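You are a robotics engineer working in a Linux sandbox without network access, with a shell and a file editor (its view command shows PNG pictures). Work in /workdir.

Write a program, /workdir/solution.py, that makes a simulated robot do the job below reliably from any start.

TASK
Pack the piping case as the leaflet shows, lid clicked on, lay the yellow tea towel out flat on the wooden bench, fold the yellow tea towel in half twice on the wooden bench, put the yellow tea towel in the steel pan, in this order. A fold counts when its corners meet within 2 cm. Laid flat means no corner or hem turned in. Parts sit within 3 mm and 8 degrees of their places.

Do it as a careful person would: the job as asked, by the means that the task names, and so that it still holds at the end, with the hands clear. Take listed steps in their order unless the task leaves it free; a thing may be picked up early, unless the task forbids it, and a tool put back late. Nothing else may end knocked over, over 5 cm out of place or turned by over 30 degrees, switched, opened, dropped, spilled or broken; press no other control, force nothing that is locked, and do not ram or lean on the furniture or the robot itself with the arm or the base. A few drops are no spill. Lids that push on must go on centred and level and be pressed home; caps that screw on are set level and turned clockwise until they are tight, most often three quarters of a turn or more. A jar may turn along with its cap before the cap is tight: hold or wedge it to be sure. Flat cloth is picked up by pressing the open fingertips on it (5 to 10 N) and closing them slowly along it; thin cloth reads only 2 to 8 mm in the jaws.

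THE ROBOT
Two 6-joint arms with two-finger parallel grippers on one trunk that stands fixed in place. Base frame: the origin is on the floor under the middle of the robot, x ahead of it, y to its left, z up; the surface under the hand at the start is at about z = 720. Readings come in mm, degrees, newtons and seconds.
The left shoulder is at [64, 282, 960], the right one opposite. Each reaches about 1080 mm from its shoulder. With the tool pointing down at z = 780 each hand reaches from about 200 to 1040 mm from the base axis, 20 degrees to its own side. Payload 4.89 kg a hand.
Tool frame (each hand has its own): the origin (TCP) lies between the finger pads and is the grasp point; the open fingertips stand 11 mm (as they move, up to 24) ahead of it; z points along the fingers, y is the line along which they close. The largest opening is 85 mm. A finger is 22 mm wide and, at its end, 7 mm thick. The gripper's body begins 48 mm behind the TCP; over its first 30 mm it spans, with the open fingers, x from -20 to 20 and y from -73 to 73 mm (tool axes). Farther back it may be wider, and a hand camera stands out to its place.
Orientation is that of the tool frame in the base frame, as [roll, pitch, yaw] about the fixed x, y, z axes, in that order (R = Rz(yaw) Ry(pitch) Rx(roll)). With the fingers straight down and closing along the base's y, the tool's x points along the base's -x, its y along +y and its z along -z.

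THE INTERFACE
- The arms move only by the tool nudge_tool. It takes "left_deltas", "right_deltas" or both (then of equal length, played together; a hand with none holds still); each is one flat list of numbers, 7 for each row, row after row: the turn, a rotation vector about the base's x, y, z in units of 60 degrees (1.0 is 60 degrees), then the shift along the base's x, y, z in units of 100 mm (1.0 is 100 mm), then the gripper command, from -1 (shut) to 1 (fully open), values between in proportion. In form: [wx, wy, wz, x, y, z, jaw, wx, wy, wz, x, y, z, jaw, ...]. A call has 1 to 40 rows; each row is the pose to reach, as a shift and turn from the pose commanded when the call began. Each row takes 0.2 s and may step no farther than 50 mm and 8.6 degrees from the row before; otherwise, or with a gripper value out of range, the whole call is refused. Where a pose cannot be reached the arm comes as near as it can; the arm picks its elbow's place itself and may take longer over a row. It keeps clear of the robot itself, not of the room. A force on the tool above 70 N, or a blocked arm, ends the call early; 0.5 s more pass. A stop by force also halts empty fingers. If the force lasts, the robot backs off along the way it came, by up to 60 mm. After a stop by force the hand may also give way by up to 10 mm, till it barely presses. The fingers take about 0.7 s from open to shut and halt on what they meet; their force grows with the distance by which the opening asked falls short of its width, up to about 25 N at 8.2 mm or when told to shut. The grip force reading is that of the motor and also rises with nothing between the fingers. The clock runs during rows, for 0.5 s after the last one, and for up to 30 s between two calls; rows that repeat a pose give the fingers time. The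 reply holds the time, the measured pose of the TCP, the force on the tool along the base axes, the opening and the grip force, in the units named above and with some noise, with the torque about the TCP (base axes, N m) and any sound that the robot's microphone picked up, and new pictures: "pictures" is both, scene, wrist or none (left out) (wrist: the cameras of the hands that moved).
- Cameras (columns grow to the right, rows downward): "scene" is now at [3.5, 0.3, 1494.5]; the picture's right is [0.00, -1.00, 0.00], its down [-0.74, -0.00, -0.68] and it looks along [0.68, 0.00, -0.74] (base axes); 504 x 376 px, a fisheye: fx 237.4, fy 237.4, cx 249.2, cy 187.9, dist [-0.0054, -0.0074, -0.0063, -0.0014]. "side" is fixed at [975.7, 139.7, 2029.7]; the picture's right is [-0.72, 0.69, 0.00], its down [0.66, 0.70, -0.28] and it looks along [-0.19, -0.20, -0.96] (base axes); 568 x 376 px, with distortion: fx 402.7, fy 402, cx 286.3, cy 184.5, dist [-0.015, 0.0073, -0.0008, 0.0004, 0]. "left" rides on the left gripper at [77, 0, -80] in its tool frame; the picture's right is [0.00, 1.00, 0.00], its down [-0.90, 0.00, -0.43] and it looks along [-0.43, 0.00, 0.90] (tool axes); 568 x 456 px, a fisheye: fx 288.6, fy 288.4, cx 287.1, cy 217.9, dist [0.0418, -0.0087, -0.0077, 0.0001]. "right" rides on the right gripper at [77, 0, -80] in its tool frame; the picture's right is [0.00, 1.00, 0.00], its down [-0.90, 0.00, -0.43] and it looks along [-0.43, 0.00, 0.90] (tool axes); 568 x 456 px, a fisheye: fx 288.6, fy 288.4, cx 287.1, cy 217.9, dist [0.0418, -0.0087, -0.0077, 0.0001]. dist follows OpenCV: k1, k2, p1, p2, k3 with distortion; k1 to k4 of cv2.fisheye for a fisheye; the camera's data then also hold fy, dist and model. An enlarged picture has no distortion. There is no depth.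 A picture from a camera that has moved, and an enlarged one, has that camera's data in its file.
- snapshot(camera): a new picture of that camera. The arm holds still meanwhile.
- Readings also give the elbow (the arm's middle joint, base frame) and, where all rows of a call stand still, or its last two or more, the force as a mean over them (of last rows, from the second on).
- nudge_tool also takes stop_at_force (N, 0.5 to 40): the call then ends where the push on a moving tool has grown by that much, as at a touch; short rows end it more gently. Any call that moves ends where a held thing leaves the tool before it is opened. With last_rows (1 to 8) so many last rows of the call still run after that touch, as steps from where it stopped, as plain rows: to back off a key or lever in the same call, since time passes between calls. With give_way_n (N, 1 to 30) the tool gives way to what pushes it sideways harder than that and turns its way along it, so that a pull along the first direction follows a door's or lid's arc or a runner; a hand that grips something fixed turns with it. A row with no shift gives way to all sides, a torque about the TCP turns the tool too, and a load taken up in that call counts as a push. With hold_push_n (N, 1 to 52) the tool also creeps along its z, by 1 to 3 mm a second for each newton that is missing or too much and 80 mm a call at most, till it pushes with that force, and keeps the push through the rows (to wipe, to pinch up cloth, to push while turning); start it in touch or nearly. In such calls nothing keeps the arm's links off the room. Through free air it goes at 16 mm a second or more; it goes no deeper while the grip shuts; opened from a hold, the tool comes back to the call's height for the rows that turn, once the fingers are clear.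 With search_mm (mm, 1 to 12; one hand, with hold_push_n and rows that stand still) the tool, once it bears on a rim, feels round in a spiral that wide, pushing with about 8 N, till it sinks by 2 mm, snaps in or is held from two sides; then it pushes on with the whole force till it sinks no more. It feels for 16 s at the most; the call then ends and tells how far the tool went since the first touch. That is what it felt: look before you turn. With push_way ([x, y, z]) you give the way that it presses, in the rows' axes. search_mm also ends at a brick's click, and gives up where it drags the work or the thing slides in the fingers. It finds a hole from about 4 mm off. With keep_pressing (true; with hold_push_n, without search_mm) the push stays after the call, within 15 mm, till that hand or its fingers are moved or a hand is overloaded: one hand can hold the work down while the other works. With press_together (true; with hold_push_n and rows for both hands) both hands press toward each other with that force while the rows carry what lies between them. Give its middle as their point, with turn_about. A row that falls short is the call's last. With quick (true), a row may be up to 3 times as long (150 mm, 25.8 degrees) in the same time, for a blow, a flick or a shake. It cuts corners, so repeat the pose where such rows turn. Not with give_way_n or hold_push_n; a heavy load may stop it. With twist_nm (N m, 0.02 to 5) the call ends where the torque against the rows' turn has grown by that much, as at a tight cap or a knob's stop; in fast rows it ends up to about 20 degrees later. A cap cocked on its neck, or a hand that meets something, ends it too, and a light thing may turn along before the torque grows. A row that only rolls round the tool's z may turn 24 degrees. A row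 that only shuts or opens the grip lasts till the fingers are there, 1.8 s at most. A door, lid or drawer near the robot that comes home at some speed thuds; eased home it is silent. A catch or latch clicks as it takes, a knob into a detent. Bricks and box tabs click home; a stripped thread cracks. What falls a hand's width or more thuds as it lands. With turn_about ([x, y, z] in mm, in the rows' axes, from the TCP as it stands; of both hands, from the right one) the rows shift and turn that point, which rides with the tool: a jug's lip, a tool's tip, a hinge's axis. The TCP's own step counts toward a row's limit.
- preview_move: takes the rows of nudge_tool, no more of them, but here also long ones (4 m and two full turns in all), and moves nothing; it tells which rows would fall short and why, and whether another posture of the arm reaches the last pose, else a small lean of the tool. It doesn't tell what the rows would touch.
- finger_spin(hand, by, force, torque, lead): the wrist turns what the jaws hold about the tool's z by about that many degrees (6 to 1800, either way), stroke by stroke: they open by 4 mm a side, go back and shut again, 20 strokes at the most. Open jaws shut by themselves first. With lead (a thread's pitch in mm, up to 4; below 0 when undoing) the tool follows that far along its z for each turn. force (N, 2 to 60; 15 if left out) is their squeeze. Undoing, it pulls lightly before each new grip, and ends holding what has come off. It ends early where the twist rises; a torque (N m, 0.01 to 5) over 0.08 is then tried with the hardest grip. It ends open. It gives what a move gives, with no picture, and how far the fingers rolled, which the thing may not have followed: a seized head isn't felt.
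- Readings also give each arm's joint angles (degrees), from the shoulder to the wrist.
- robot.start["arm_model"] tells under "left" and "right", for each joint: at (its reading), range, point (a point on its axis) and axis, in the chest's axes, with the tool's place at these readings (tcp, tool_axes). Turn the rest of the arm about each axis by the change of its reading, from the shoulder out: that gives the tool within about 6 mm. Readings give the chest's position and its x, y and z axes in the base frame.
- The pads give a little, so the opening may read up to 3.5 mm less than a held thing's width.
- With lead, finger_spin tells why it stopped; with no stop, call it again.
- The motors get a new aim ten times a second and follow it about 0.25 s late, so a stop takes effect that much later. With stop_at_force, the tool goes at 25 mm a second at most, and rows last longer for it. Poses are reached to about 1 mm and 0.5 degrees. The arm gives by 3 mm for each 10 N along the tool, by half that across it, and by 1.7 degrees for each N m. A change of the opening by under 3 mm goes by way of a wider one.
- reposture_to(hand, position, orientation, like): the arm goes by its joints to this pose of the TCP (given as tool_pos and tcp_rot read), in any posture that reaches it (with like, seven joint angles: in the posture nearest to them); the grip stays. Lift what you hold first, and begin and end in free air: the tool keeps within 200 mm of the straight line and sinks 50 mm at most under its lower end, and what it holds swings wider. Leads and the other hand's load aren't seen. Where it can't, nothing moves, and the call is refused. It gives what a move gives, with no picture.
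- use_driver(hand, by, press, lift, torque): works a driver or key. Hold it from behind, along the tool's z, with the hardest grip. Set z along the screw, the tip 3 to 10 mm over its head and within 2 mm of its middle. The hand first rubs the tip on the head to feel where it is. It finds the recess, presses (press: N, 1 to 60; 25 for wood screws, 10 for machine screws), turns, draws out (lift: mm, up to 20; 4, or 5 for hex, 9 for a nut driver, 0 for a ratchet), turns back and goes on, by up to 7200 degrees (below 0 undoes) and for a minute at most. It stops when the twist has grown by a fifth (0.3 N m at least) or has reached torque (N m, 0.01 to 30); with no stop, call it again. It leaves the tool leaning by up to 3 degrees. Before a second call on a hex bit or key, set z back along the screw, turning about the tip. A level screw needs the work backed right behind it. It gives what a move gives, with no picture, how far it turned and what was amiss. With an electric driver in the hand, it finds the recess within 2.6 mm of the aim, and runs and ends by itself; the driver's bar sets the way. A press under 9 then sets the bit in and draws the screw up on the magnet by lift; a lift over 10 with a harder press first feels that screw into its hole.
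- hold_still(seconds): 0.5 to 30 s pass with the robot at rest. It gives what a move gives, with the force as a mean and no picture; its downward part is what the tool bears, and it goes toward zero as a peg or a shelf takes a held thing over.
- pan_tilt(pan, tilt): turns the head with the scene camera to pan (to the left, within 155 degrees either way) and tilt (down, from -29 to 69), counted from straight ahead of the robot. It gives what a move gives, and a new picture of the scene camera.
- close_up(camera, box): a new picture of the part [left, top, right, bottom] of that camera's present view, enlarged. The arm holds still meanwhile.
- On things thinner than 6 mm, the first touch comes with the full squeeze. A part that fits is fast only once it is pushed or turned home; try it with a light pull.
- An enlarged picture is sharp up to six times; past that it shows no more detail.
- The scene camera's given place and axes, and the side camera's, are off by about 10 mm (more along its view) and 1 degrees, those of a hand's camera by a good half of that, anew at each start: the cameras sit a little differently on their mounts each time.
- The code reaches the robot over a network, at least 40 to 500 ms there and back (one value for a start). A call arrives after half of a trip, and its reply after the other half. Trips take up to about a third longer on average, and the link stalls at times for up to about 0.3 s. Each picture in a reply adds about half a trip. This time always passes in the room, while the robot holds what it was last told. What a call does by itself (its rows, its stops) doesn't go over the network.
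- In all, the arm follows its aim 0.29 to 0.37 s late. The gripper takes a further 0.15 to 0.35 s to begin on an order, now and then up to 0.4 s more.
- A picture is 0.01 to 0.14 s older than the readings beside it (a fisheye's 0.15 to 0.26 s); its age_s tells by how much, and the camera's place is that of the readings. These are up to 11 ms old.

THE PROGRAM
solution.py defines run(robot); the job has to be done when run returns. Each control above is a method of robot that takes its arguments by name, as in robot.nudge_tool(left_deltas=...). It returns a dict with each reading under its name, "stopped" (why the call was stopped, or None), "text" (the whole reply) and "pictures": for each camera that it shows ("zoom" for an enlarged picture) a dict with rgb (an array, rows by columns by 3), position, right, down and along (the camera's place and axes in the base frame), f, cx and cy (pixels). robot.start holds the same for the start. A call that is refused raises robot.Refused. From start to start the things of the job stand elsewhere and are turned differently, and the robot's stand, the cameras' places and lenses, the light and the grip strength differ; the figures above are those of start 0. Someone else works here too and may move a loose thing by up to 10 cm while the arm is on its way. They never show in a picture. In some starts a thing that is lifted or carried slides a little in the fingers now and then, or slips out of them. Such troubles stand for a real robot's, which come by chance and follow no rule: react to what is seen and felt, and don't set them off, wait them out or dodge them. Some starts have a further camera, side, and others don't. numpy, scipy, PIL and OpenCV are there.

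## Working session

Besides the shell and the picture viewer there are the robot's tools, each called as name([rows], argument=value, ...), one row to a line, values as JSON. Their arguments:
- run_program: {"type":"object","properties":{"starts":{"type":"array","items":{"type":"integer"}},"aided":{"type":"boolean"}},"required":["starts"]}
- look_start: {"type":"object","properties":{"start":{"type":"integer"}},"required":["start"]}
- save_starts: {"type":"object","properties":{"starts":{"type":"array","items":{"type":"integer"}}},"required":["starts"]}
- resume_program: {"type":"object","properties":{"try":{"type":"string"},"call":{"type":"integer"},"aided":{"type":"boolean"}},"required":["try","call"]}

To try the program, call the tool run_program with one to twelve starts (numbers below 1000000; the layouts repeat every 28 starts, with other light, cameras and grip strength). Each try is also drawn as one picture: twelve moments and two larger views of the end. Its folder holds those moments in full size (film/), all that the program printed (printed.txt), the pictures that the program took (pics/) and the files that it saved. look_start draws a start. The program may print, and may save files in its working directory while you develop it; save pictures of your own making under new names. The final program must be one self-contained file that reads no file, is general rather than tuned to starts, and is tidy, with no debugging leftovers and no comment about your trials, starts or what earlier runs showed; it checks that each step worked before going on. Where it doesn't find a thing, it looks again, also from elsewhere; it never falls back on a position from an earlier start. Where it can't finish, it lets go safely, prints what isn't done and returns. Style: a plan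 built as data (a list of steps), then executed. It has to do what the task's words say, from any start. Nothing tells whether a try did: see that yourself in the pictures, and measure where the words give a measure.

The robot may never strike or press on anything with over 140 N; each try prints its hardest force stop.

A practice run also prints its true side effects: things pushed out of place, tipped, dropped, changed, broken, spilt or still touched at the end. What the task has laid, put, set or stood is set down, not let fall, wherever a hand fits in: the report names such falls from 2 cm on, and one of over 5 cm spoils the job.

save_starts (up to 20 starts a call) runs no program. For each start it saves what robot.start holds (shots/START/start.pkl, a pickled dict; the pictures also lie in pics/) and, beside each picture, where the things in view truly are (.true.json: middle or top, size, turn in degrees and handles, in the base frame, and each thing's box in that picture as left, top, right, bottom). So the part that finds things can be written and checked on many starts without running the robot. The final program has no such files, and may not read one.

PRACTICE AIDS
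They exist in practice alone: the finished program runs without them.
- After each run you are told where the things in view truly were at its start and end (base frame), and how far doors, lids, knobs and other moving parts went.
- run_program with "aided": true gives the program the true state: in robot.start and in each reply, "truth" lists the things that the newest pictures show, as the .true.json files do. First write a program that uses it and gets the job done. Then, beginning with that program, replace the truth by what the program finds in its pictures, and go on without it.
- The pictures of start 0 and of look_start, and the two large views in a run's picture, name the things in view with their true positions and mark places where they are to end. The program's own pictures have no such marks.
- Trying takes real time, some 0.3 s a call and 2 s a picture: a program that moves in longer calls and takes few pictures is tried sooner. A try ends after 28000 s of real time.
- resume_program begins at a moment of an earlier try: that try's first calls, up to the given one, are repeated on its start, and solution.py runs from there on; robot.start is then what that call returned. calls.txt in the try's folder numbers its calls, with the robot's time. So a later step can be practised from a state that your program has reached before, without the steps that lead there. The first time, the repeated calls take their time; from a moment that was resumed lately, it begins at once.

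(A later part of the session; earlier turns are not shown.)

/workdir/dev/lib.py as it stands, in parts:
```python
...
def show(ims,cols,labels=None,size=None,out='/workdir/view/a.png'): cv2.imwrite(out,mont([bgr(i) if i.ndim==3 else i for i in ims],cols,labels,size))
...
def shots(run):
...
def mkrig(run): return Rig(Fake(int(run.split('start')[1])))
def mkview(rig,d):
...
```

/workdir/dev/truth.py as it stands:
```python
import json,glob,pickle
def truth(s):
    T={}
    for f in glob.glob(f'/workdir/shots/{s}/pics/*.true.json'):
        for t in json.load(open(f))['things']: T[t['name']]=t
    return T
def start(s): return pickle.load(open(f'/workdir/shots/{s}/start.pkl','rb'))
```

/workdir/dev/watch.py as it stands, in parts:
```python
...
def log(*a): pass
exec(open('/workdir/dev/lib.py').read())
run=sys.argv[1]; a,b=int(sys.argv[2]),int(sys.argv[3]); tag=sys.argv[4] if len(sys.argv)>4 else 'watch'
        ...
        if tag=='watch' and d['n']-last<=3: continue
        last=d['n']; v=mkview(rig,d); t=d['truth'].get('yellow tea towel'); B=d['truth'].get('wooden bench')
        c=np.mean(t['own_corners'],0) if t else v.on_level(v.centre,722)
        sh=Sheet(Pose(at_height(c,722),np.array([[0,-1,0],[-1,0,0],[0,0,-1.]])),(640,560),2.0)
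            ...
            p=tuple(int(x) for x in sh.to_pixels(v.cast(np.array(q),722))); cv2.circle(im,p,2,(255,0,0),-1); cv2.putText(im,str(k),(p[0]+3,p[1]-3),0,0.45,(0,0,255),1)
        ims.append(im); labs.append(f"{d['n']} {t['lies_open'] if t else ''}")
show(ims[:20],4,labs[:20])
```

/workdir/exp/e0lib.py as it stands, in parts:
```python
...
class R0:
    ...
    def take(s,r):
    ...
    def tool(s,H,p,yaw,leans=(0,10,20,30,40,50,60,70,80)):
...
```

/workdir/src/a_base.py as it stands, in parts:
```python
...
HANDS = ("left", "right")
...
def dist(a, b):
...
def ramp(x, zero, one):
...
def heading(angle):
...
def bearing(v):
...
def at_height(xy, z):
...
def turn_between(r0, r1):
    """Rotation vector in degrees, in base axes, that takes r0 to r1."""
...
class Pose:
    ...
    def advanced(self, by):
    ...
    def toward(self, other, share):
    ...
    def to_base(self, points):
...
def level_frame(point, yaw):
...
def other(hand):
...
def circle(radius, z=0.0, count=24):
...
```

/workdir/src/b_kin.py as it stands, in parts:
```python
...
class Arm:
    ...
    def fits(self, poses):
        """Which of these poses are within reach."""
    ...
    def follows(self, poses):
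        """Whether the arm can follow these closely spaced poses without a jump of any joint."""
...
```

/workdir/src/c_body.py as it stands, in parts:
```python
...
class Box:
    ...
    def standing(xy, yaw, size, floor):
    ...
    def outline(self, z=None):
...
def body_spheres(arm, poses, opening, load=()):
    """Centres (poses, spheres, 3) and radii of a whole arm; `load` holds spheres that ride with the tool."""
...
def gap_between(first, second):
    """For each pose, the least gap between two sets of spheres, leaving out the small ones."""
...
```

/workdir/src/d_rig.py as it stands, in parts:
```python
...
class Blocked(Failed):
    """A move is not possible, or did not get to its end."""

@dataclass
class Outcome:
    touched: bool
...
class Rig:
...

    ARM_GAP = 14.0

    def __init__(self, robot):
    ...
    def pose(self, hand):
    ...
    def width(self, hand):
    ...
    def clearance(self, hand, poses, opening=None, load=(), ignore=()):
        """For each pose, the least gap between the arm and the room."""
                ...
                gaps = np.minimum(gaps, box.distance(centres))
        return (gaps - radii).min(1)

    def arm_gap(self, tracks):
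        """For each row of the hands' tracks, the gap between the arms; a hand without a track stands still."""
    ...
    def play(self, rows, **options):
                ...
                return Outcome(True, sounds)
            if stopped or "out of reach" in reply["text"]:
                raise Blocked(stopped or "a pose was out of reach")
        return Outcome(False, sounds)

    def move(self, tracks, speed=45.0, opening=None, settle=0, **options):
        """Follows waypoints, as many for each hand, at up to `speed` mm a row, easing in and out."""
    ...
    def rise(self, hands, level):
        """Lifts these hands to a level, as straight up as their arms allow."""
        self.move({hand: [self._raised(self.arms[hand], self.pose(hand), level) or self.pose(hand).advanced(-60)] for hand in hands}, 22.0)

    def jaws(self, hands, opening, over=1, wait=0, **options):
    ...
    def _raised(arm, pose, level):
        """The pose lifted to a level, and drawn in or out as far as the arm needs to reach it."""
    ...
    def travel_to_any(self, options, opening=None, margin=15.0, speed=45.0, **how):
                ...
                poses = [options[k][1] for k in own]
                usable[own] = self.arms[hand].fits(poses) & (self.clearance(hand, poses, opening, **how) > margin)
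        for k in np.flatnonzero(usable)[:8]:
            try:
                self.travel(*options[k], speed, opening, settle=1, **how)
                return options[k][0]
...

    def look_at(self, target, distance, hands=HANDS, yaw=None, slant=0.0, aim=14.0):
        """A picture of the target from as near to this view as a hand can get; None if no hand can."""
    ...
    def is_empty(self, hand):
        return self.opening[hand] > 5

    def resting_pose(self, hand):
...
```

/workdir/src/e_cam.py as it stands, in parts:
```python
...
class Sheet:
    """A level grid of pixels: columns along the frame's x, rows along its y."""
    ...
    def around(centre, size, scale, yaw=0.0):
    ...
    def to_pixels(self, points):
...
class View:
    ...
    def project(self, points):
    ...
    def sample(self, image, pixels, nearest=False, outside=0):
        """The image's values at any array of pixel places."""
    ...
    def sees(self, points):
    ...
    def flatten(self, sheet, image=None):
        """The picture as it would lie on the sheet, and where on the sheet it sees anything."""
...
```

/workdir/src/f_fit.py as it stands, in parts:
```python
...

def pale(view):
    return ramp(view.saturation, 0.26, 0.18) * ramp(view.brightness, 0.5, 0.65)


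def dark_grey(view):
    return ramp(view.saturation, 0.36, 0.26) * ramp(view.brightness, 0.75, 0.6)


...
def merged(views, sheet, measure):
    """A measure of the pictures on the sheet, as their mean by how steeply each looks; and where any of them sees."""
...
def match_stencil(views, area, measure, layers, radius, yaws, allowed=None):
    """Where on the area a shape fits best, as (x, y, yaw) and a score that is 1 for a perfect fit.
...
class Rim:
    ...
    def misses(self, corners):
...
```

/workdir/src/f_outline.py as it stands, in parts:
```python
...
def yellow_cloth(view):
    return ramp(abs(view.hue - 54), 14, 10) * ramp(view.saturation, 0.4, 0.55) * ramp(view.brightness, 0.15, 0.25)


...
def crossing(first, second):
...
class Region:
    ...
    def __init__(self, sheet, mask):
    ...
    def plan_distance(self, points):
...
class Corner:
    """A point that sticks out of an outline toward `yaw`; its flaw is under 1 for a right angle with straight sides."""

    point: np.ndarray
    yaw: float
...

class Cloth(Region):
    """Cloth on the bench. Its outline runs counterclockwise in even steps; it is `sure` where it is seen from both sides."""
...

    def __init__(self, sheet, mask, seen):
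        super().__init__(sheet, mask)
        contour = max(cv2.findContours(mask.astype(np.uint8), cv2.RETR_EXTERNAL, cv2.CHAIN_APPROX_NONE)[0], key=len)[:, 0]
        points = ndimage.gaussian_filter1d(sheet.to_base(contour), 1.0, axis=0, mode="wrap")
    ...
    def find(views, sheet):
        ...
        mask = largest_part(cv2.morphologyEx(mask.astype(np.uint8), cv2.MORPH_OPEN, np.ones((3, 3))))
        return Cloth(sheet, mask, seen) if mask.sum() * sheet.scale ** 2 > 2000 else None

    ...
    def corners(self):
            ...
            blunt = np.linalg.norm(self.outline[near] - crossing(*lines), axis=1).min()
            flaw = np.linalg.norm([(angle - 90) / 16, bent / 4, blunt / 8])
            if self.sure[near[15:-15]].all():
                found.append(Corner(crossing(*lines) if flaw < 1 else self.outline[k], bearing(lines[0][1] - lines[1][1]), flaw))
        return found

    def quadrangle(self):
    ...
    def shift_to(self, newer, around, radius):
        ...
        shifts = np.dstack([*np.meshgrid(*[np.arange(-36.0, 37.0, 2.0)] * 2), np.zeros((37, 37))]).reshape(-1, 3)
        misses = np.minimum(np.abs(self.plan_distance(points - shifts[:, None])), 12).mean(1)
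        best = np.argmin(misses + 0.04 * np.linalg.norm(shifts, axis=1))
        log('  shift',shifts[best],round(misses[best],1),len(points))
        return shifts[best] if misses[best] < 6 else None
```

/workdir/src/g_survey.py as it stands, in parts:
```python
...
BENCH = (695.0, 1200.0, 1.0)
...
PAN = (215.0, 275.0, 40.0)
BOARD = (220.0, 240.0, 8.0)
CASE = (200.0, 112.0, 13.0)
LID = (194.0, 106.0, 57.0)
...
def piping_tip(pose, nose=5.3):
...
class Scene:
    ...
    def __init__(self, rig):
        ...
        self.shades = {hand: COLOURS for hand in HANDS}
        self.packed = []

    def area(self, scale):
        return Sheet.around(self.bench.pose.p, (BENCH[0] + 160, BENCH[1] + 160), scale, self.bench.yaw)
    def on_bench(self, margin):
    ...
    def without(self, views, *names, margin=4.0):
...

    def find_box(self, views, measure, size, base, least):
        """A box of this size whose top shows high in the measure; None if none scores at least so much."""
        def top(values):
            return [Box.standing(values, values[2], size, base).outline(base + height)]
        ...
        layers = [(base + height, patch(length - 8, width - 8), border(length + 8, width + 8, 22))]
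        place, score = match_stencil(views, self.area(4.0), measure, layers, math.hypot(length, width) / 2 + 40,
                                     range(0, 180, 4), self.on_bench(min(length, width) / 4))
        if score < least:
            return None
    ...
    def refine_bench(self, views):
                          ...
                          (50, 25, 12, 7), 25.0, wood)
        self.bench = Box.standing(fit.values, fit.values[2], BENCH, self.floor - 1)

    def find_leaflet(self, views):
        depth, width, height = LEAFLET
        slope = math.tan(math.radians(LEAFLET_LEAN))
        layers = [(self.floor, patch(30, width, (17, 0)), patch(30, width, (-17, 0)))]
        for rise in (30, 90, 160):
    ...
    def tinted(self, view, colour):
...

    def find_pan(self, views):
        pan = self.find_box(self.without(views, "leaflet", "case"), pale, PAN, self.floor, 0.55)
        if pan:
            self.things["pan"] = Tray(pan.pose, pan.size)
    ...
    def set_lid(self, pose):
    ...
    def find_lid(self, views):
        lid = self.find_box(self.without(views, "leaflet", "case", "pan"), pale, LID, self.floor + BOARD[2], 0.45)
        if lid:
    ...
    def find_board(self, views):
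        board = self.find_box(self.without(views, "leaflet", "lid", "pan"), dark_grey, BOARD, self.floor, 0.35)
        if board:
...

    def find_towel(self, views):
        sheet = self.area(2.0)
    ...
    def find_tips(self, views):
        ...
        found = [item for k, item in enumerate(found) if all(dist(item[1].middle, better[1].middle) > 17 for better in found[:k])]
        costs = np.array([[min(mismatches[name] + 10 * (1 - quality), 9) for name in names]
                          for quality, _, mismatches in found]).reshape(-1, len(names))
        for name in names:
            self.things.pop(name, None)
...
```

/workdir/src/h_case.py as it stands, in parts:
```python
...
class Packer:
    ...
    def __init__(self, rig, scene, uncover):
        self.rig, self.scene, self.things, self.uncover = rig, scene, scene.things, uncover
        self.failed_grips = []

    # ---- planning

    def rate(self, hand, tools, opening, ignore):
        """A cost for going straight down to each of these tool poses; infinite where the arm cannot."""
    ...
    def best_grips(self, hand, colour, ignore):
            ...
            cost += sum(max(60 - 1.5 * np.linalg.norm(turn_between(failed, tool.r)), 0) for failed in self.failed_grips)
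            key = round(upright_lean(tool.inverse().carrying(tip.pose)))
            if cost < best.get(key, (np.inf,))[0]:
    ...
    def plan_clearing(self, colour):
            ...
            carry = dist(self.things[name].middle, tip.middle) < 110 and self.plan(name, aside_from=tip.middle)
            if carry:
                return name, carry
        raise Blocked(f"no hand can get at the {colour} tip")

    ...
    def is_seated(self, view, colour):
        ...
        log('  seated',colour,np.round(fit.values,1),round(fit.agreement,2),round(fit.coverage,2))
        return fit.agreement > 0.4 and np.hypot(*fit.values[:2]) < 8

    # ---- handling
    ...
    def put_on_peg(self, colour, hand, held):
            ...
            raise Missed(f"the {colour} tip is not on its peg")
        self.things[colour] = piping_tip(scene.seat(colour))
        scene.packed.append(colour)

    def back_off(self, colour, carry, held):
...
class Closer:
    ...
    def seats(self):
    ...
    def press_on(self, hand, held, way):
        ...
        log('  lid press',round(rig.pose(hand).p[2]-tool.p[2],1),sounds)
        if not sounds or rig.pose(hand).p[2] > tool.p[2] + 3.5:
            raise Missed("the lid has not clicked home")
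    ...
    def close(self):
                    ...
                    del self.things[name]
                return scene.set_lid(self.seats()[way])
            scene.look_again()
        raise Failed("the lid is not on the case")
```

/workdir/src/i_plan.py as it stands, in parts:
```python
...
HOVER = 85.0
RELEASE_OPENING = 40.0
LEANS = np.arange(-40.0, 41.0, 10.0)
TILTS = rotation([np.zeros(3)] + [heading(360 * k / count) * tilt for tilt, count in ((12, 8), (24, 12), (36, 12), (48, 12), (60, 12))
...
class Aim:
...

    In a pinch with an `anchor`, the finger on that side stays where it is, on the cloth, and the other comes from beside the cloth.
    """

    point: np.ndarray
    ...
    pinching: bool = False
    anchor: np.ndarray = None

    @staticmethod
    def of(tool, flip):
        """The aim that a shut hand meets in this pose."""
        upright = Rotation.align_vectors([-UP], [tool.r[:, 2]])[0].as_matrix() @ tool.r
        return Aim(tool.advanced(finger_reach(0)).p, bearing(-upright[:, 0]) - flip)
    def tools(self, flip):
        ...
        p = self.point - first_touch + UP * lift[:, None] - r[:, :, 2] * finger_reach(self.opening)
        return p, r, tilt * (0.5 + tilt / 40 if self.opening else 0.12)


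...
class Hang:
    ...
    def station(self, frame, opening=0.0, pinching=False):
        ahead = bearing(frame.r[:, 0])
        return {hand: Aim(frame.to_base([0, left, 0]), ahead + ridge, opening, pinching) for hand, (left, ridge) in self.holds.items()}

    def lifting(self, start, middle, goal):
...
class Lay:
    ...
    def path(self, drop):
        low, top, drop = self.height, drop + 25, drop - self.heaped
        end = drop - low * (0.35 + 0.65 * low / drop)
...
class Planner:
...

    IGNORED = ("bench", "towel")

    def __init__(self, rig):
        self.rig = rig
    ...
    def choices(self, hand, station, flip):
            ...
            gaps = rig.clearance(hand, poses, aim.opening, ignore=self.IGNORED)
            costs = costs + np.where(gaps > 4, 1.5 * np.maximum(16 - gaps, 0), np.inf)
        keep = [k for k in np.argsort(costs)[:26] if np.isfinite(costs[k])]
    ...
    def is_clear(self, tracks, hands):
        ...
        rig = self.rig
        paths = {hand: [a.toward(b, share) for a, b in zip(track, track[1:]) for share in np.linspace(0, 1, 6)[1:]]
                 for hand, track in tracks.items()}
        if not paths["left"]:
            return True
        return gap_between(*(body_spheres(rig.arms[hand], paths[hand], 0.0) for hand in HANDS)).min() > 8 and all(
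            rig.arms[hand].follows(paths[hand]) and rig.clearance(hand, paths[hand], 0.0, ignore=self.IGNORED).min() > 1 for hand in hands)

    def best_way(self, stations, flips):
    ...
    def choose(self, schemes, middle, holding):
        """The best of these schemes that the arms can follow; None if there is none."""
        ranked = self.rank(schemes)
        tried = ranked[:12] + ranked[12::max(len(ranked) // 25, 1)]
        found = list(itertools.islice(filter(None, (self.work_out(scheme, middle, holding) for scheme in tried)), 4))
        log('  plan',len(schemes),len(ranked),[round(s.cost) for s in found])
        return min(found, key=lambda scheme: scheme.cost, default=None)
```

View /workdir/view/a.png

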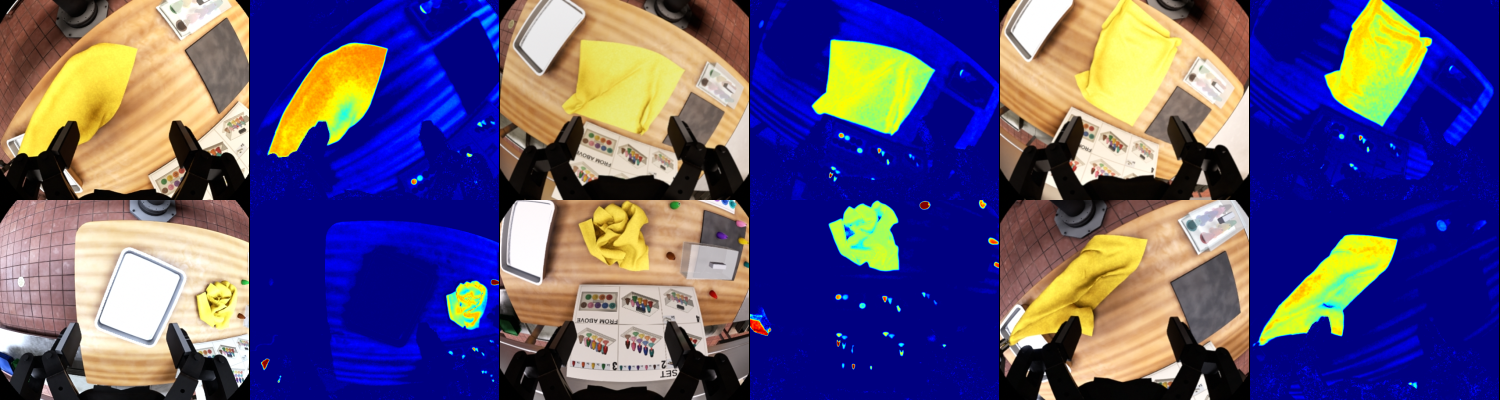

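```bash
cd /workdir && python - <<'E'
import re
p='src/f_outline.py'; s=open(p).read()
s=s.replace('''    return ramp(abs(view.hue - 54), 14, 10) * ramp(view.saturation, 0.4, 0.55) * ramp(view.brightness, 0.15, 0.25)
''','''    red, green, blue = cv2.split(view.rgb.astype(np.float32))
    return ramp((2 * green - red - blue) / (green + 25), 0.16, 0.32) * ramp(abs(view.hue - 52), 26, 20)


def shading(view):
    return np.log(view.rgb.mean(2).astype(np.float32) + 10)


def creases(view):
    return np.hypot(*np.gradient(cv2.GaussianBlur(shading(view), (0, 0), 1.0)))
''')
s=s.replace('''    """A point that sticks out of an outline toward `yaw`; its flaw is under 1 for a right angle with straight sides."""
''','''    """A point that sticks out of an outline toward `yaw`; its flaw is under 1 for a smooth right angle with straight sides."""
''')
s=s.replace('''    def __init__(self, sheet, mask, seen):
        super().__init__(sheet, mask)
''','''    def __init__(self, sheet, mask, seen, views):
        super().__init__(sheet, mask)
        self.views = views
''')
s=s.replace("return Cloth(sheet, mask, seen) if","return Cloth(sheet, mask, seen, views) if")
s=s.replace('''            flaw = np.linalg.norm([(angle - 90) / 16, bent / 4, blunt / 8])
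            if self.sure[near[15:-15]].all():
                found.append(Corner(crossing(*lines) if flaw < 1 else self.outline[k], bearing(lines[0][1] - lines[1][1]), flaw))
        return found
''','''            flaw, yaw = np.linalg.norm([(angle - 90) / 18, bent / 4.5, blunt / 9]), bearing(lines[0][1] - lines[1][1])
            point = crossing(*lines) if flaw < 1.2 else self.outline[k]
            if self.sure[near[15:-15]].all():
                found.append(Corner(point, yaw, math.hypot(flaw, max(self.roughness(point - heading(yaw) * 45) - 1, 0))))
        return found

    def roughness(self, point, radius=36.0):
        """How creased the cloth is round a point: about 1 where it lies smooth."""
        sheet = Sheet.around(point, (2 * radius,) * 2, 2.0)
        values, seen = merged(self.views, sheet, creases)
        inside = seen & (self.plan_distance(sheet.points()) < -6) & (np.linalg.norm(sheet.points() - point, axis=-1) < radius)
        return values[inside].mean() / 0.0055 if inside.any() else 4.0

    def edge_on_top(self, corner):
        """How plainly one of a corner's edges runs on over other cloth, as that of an upper layer does."""
        strengths = [0.0]
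        for view, side, skew in itertools.product(self.views[-1:], (-135, 135), np.arange(-6, 6.1, 1.5)):
            frame = level_frame(corner.point, corner.yaw + side + skew)
            points = frame.to_base(np.dstack([*np.meshgrid(np.arange(-9, 9.1, 0.5), np.arange(30, 230, 1.0))[::-1], np.zeros((200, 37))]))
            rows = np.flatnonzero(((self.plan_distance(points) < -3) & view.sees(points)).all(1))[:45]
            if len(rows) > 20:
                profile = np.median(np.diff(view.sample(shading(view), view.project(points[rows])), axis=1), 0)
                strengths.append(np.abs(ndimage.gaussian_filter1d(profile, 1.0) - ndimage.gaussian_filter1d(profile, 5.0))[5:-5].max())
        return max(strengths)
''')
s=s.replace('''        misses = np.minimum(np.abs(self.plan_distance(points - shifts[:, None])), 12).mean(1)
        best = np.argmin(misses + 0.04 * np.linalg.norm(shifts, axis=1))
        log('  shift',shifts[best],round(misses[best],1),len(points))
        return shifts[best] if misses[best] < 6 else None''','''        misses = np.minimum(np.abs(self.plan_distance(points - shifts[:, None])), 12)
        best = np.argmin(misses.mean(1) + 0.04 * np.linalg.norm(shifts, axis=1))
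        log('  shift',shifts[best],round(misses[best].mean(),1),round(np.mean(misses[best] < 7),2),len(points))
        return shifts[best] if np.mean(misses[best] < 7) > 0.4 else None''')
open(p,'w').write(s)
E
cat > /tmp/a.py <<'E'
def log(*a): pass
exec(open('/workdir/dev/lib.py').read())
ims=[];labs=[]
for run,ns in (('023_start31',(257,301,346,500)),('023_start47',(258,))):
    rig=mkrig(run); last=-9
    for d in shots(run):
        t=d['truth'].get('yellow tea towel')
        if d['tag']=='watch' and t and t['top_z']>770 and 0.38<t['lies_open']<0.56 and len(ims)<10:
            v=mkview(rig,d); c=np.mean(t['own_corners'],0)
            cl=Cloth.find([v],Sheet.around(at_height(c,722),(700,700),2.0))
            K=[k for k in cl.corners() if k.flaw<2.5]
            if not K: continue
            sh=Sheet(Pose(at_height(min(K,key=lambda k:k.flaw).point,722)+[60,0,0],np.array([[0,-1,0],[-1,0,0],[0,0,-1.]])),(300,200),1.0)
            g=v.flatten(sh,shading(v))[0]; im=cv2.cvtColor(np.uint8(np.clip((g-cv2.GaussianBlur(g,(0,0),6))*2000+128,0,255)),cv2.COLOR_GRAY2RGB)
            for k in K:
                p=tuple(int(x) for x in sh.to_pixels(k.point)); cv2.putText(im,f'{k.flaw:.1f}/{1000*cl.edge_on_top(k):.1f}',(max(p[0]-25,0),max(p[1]+14,24)),0,0.45,(0,255,0),1)
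            ims.append(im); labs.append(f"{d['n']}")
show(ims,5,labs)
E
python /tmp/a.py
```

```text
(no output)
```

View /workdir/view/a.png

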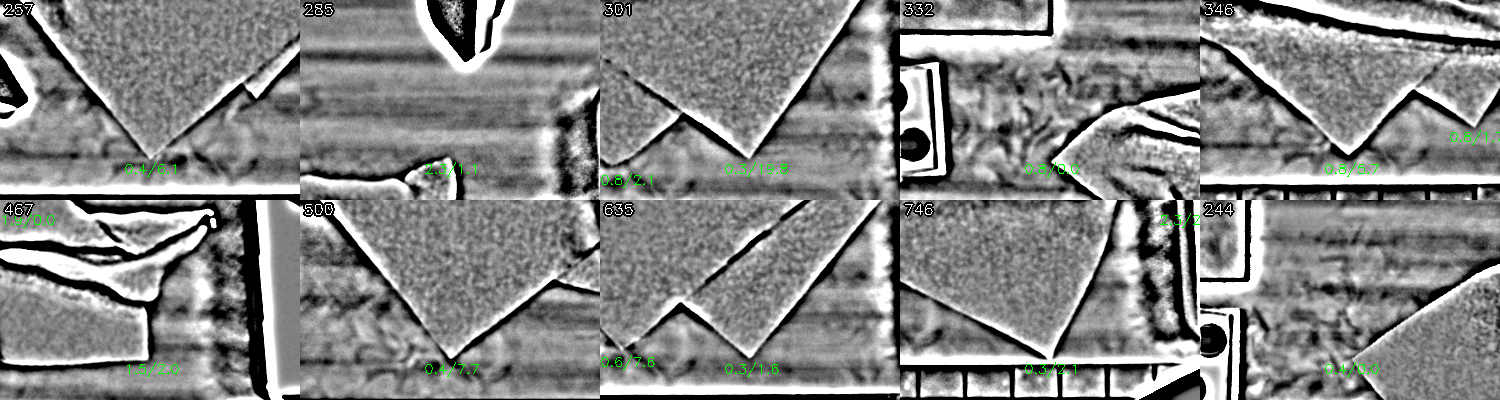

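```bash
cd /workdir && python - <<'E'
def sub(p,*pairs):
    s=open(p).read()
    for a,b in zip(pairs[::2],pairs[1::2]):
        assert s.count(a)==1,(p,a,s.count(a)); s=s.replace(a,b)
    open(p,'w').write(s)
open('dev/ed.py','w').write('''def sub(p,*pairs):
    s=open(p).read()
    for a,b in zip(pairs[::2],pairs[1::2]):
        assert s.count(a)==1,(p,a,s.count(a)); s=s.replace(a,b)
    open(p,'w').write(s)
def between(p,a,b,new):
    s=open(p).read(); i=s.index(a); j=s.index(b,i) if b else len(s); open(p,'w').write(s[:i]+new+s[j:])
''')
sub('src/d_rig.py',
'''@dataclass
class Outcome:''','''class OutOfReach(Blocked):
    """A move has ended short of a pose that the arm cannot take."""


@dataclass
class Outcome:''',
'''            if stopped or "out of reach" in reply["text"]:
                raise Blocked(stopped or "a pose was out of reach")
''','''            if stopped:
                raise Blocked(stopped)
            if "out of reach" in reply["text"]:
                raise OutOfReach("a pose was out of reach")
''',
'''        self.move({hand: [self._raised(self.arms[hand], self.pose(hand), level) or self.pose(hand).advanced(-60)] for hand in hands}, 22.0)
''','''        goals = {hand: [self._raised(self.arms[hand], self.pose(hand), level) or self.pose(hand).advanced(-60)] for hand in hands}
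        with contextlib.suppress(OutOfReach):
            self.move(goals, 22.0)
''',
'''        return (gaps - radii).min(1)
''','''        return (gaps - radii - self.LINK_MARGIN * (radii > 44)).min(1)
''',
"    ARM_GAP = 14.0\n","    ARM_GAP, LINK_MARGIN = 14.0, 8.0\n",
'''                usable[own] = self.arms[hand].fits(poses) & (self.clearance(hand, poses, opening, **how) > margin)
''','''                usable[own] = self.arms[hand].fits(poses) & (self.clearance(hand, poses, opening, **how) > margin)
                if not self.is_empty(other(hand)):
                    usable[own] &= self.arm_gap({hand: poses}) > 2 * self.ARM_GAP
''',
'''        return self.opening[hand] > 5
''','''        return self.opening[hand] > 5 or self.width(hand) < 0.6
''')
sub('src/f_fit.py',
'''def pale(view):
    return ramp(view.saturation, 0.26, 0.18) * ramp(view.brightness, 0.5, 0.65)
''','''def pale(view):
    return ramp(view.saturation, 0.26, 0.18) * ramp(view.brightness, 0.5, 0.65)


def white(view):
    return ramp(view.saturation, 0.13, 0.07) * ramp(view.brightness, 0.5, 0.65)
''')
sub('src/g_survey.py',
'''    def find_box(self, views, measure, size, base, least):
        """A box of this size whose top shows high in the measure; None if none scores at least so much."""
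''','''    def find_box(self, views, measures, size, base, least, near=None):
        """A box of this size whose top shows high in one of the measures; None if none scores at least so much."""
''',
'''        place, score = match_stencil(views, self.area(4.0), measure, layers, math.hypot(length, width) / 2 + 40,
                                     range(0, 180, 4), self.on_bench(min(length, width) / 4))
''','''        area = self.area(4.0) if near is None else Sheet.around(near, (length + width + 200,) * 2, 4.0)
        place, score, measure = max(((*match_stencil(views, area, measure, layers, math.hypot(length, width) / 2 + 40, range(0, 180, 4),
                                                     self.on_bench(min(length, width) / 4)), measure) for measure in measures),
                                    key=lambda match: match[1])
        log('  box',size,round(score,2),measure.__name__)
''',
'''        self.bench = Box.standing(fit.values, fit.values[2], BENCH, self.floor - 1)

''','''        self.bench = Box.standing(fit.values, fit.values[2], BENCH, self.floor - 1)
        for name, side in (("furniture on the left", 1), ("furniture on the right", -1)):
            middle = self.bench.pose.to_base([0, side * (BENCH[1] / 2 + 405), 0])
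            self.things[name] = Box.standing(middle, self.bench.yaw, (BENCH[0] + 160, 800, 50), self.floor)

''',
'''    def find_pan(self, views):
        pan = self.find_box(self.without(views, "leaflet", "case"), pale, PAN, self.floor, 0.55)
''','''    def find_pan(self, views, least=0.55, near=None):
        pan = self.find_box(self.without(views, "leaflet", "case"), (pale, white), PAN, self.floor, least, near)
''',
'''"pan"), pale, LID, self.floor + BOARD[2], 0.45)''','''"pan"), (pale, white), LID, self.floor + BOARD[2], 0.45)''',
'''"pan"), dark_grey, BOARD''','''"pan"), (dark_grey,), BOARD''',
'''    def find_towel(self, views):''','''    def follow_closed_case(self, views):
        """Notices if the closed case has been moved, as far as these pictures show it."""
        lid = self.things["lid"]
        found = self.find_box(self.without(views, "leaflet", "pan"), (pale, white), LID, lid.top - LID[2], 0.62, lid.pose.p)
        if found and dist(found.pose.p, lid.pose.p) > 20:
            log('CASE MOVED',found.pose.p-lid.pose.p)
            self.set_lid(found.pose.advanced(LID[2] / 2))
            self.things["case"] = Box.standing(found.pose.p, found.yaw, CASE, self.floor)

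    def find_towel(self, views):''',
'''        costs = np.array([[min(mismatches[name] + 10 * (1 - quality), 9) for name in names]
                          for quality, _, mismatches in found]).reshape(-1, len(names))
''','''        costs = np.array([[min(mismatches[name] + 10 * (1 - quality), 9) for name in names]
                          for quality, _, mismatches in found]).reshape(len(found), len(names))
''')
sub('src/h_case.py',
"        self.failed_grips = []\n\n    # ---- planning","        self.failed_grips, self.barred_grips = [], []\n\n    # ---- planning",
'''            key = round(upright_lean''','''            if any(np.linalg.norm(turn_between(barred, tool.r)) < 20 for barred in self.barred_grips):
                continue
            key = round(upright_lean''',
'''        return fit.agreement > 0.4 and np.hypot(*fit.values[:2]) < 8
''','''        return fit.agreement > 0.36 and np.hypot(*fit.values[:2]) < 14

    def is_on_peg(self, colour):
        """Looks from aslant whether a tip that was lost from sight is on its peg after all."""
        seat = self.scene.seat(colour)
        view = self.rig.look_at(seat.advanced(25).p, 170.0, slant=24.0)
        if view is None or not self.is_seated(view, colour):
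            return False
        nose = np.vstack([seat.to_base(circle(3.0, z, 6)) for z in (30, 35, 40)])
        return view.sample(self.scene.tinted(view, colour), view.project(nose)).mean() > 0.5

    def note_packed(self, colour):
        self.things[colour] = piping_tip(self.scene.seat(colour))
        self.scene.packed.append(colour)
''',
'''        self.things[colour] = piping_tip(scene.seat(colour))
        scene.packed.append(colour)
''','''        self.note_packed(colour)
''',
'''        self.failed_grips = []
        for _ in range(10):
            colour, carry, held = wanted, None, None
            try:
''','''        self.failed_grips, self.barred_grips = [], []
        for attempt in range(10):
            colour, carry, held = wanted, None, None
            try:
                if attempt and colour not in self.things and self.is_on_peg(colour):
                    return self.note_packed(colour)
''',
'''                if carry:
                    self.back_off(colour, carry, held)
''','''                if carry and isinstance(trouble, Blocked):
                    self.barred_grips.append(carry.grip.r)
                if carry:
                    self.back_off(colour, carry, held)
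''',
"        if not sounds or rig.pose(hand).p[2] > tool.p[2] + 3.5:","        if not sounds or rig.pose(hand).p[2] > tool.p[2] + self.SEAT_DEPTH - 2:",
'''                return scene.set_lid(self.seats()[way])
''','''                scene.is_closed = True
                return scene.set_lid(self.seats()[way])
''')
sub('src/g_survey.py',"        self.packed = []\n","        self.packed = []\n        self.is_closed = False\n")
sub('src/i_plan.py',
'''    anchor: np.ndarray = None

    @staticmethod
    def of''','''    anchor: np.ndarray = None
    thickness: float = HELD_WIDTH
    back_lean_cost: float = 0.0

    @staticmethod
    def of''',
'''    In a pinch with an `anchor`, the finger on that side stays where it is, on the cloth, and the other comes from beside the cloth.
''','''    In a pinch with an `anchor`, the finger on that side stays where it is, on the cloth, and the other comes from beside the cloth.
    A pinch has all the layers that it is meant to take once it is of this `thickness`.
''',
"RELEASE_OPENING = 40.0\n","RELEASE_OPENING = 46.0\nHELD_WIDTH = 0.8\n",
'''        return p, r, tilt * (0.5 + tilt / 40 if self.opening else 0.12)
''','''        back_lean = np.maximum(-r[:, :, 2] @ heading(self.yaw), 0)
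        return p, r, tilt * (0.5 + tilt / 40 if self.opening else 0.12) + self.back_lean_cost * back_lean
''',
'''        return {hand: Aim(frame.to_base([0, left, 0]), ahead + ridge, opening, pinching) for hand, (left, ridge) in self.holds.items()}
''','''        return {hand: Aim(frame.to_base([0, left, 0]), ahead + ridge, opening, pinching, back_lean_cost=8.0 * (abs(ridge) == 45))
                for hand, (left, ridge) in self.holds.items()}
''',
"low, top, drop = self.height, drop + 25, drop - self.heaped","low, top, drop = self.height, drop * 1.06 + 16, drop - self.heaped",
"costs = costs + np.where(gaps > 4, 1.5 * np.maximum(16 - gaps, 0), np.inf)","costs = costs + np.where(gaps > self.ROOM_GAP, np.maximum(24 - gaps, 0), np.inf)",
'''    IGNORED = ("bench", "towel")
''','''    IGNORED = ("bench", "towel")
    ROOM_GAP = 9.0
''',
'''        paths = {hand: [a.toward(b, share) for a, b in zip(track, track[1:]) for share in np.linspace(0, 1, 6)[1:]]
                 for hand, track in tracks.items()}
        if not paths["left"]:
            return True
        return gap_between(*(body_spheres(rig.arms[hand], paths[hand], 0.0) for hand in HANDS)).min() > 8 and all(
            rig.arms[hand].follows(paths[hand]) and rig.clearance(hand, paths[hand], 0.0, ignore=self.IGNORED).min() > 1 for hand in hands)
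''','''        legs = np.max([[dist(a.p, b.p) for a, b in zip(track, track[1:])] for track in tracks.values()], 0)
        paths = {hand: [a.toward(b, share) for a, b, leg in zip(track, track[1:], legs) for share in np.linspace(0, 1, 4 + int(leg / 25))[1:]]
                 for hand, track in tracks.items()}
        if not len(legs):
            return True
        return gap_between(*(body_spheres(rig.arms[hand], paths[hand], 0.0) for hand in HANDS)).min() > 8 and all(
            rig.arms[hand].follows(paths[hand]) and rig.clearance(hand, paths[hand], 0.0, ignore=self.IGNORED).min() > self.ROOM_GAP - 2
            for hand in hands)
''',
'''        ranked = self.rank(schemes)
        tried = ranked[:12] + ranked[12::max(len(ranked) // 25, 1)]
        found = list(itertools.islice(filter(None, (self.work_out(scheme, middle, holding) for scheme in tried)), 4))
        log('  plan',len(schemes),len(ranked),[round(s.cost) for s in found])
''','''        ranked, found, t0 = self.rank(schemes), [], time.time()
        for tried, k in enumerate(np.unique(np.geomspace(1, len(ranked), 130).astype(int)) if ranked else []):
            found += filter(None, [self.work_out(ranked[k - 1], middle, holding)])
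            if len(found) * (tried + 1) >= 25:
                break
        log('  plan',len(schemes),len(ranked),ranked and tried,[round(s.cost) for s in found],round(time.time()-t0))
''')
E
```

```text
(no output)
```

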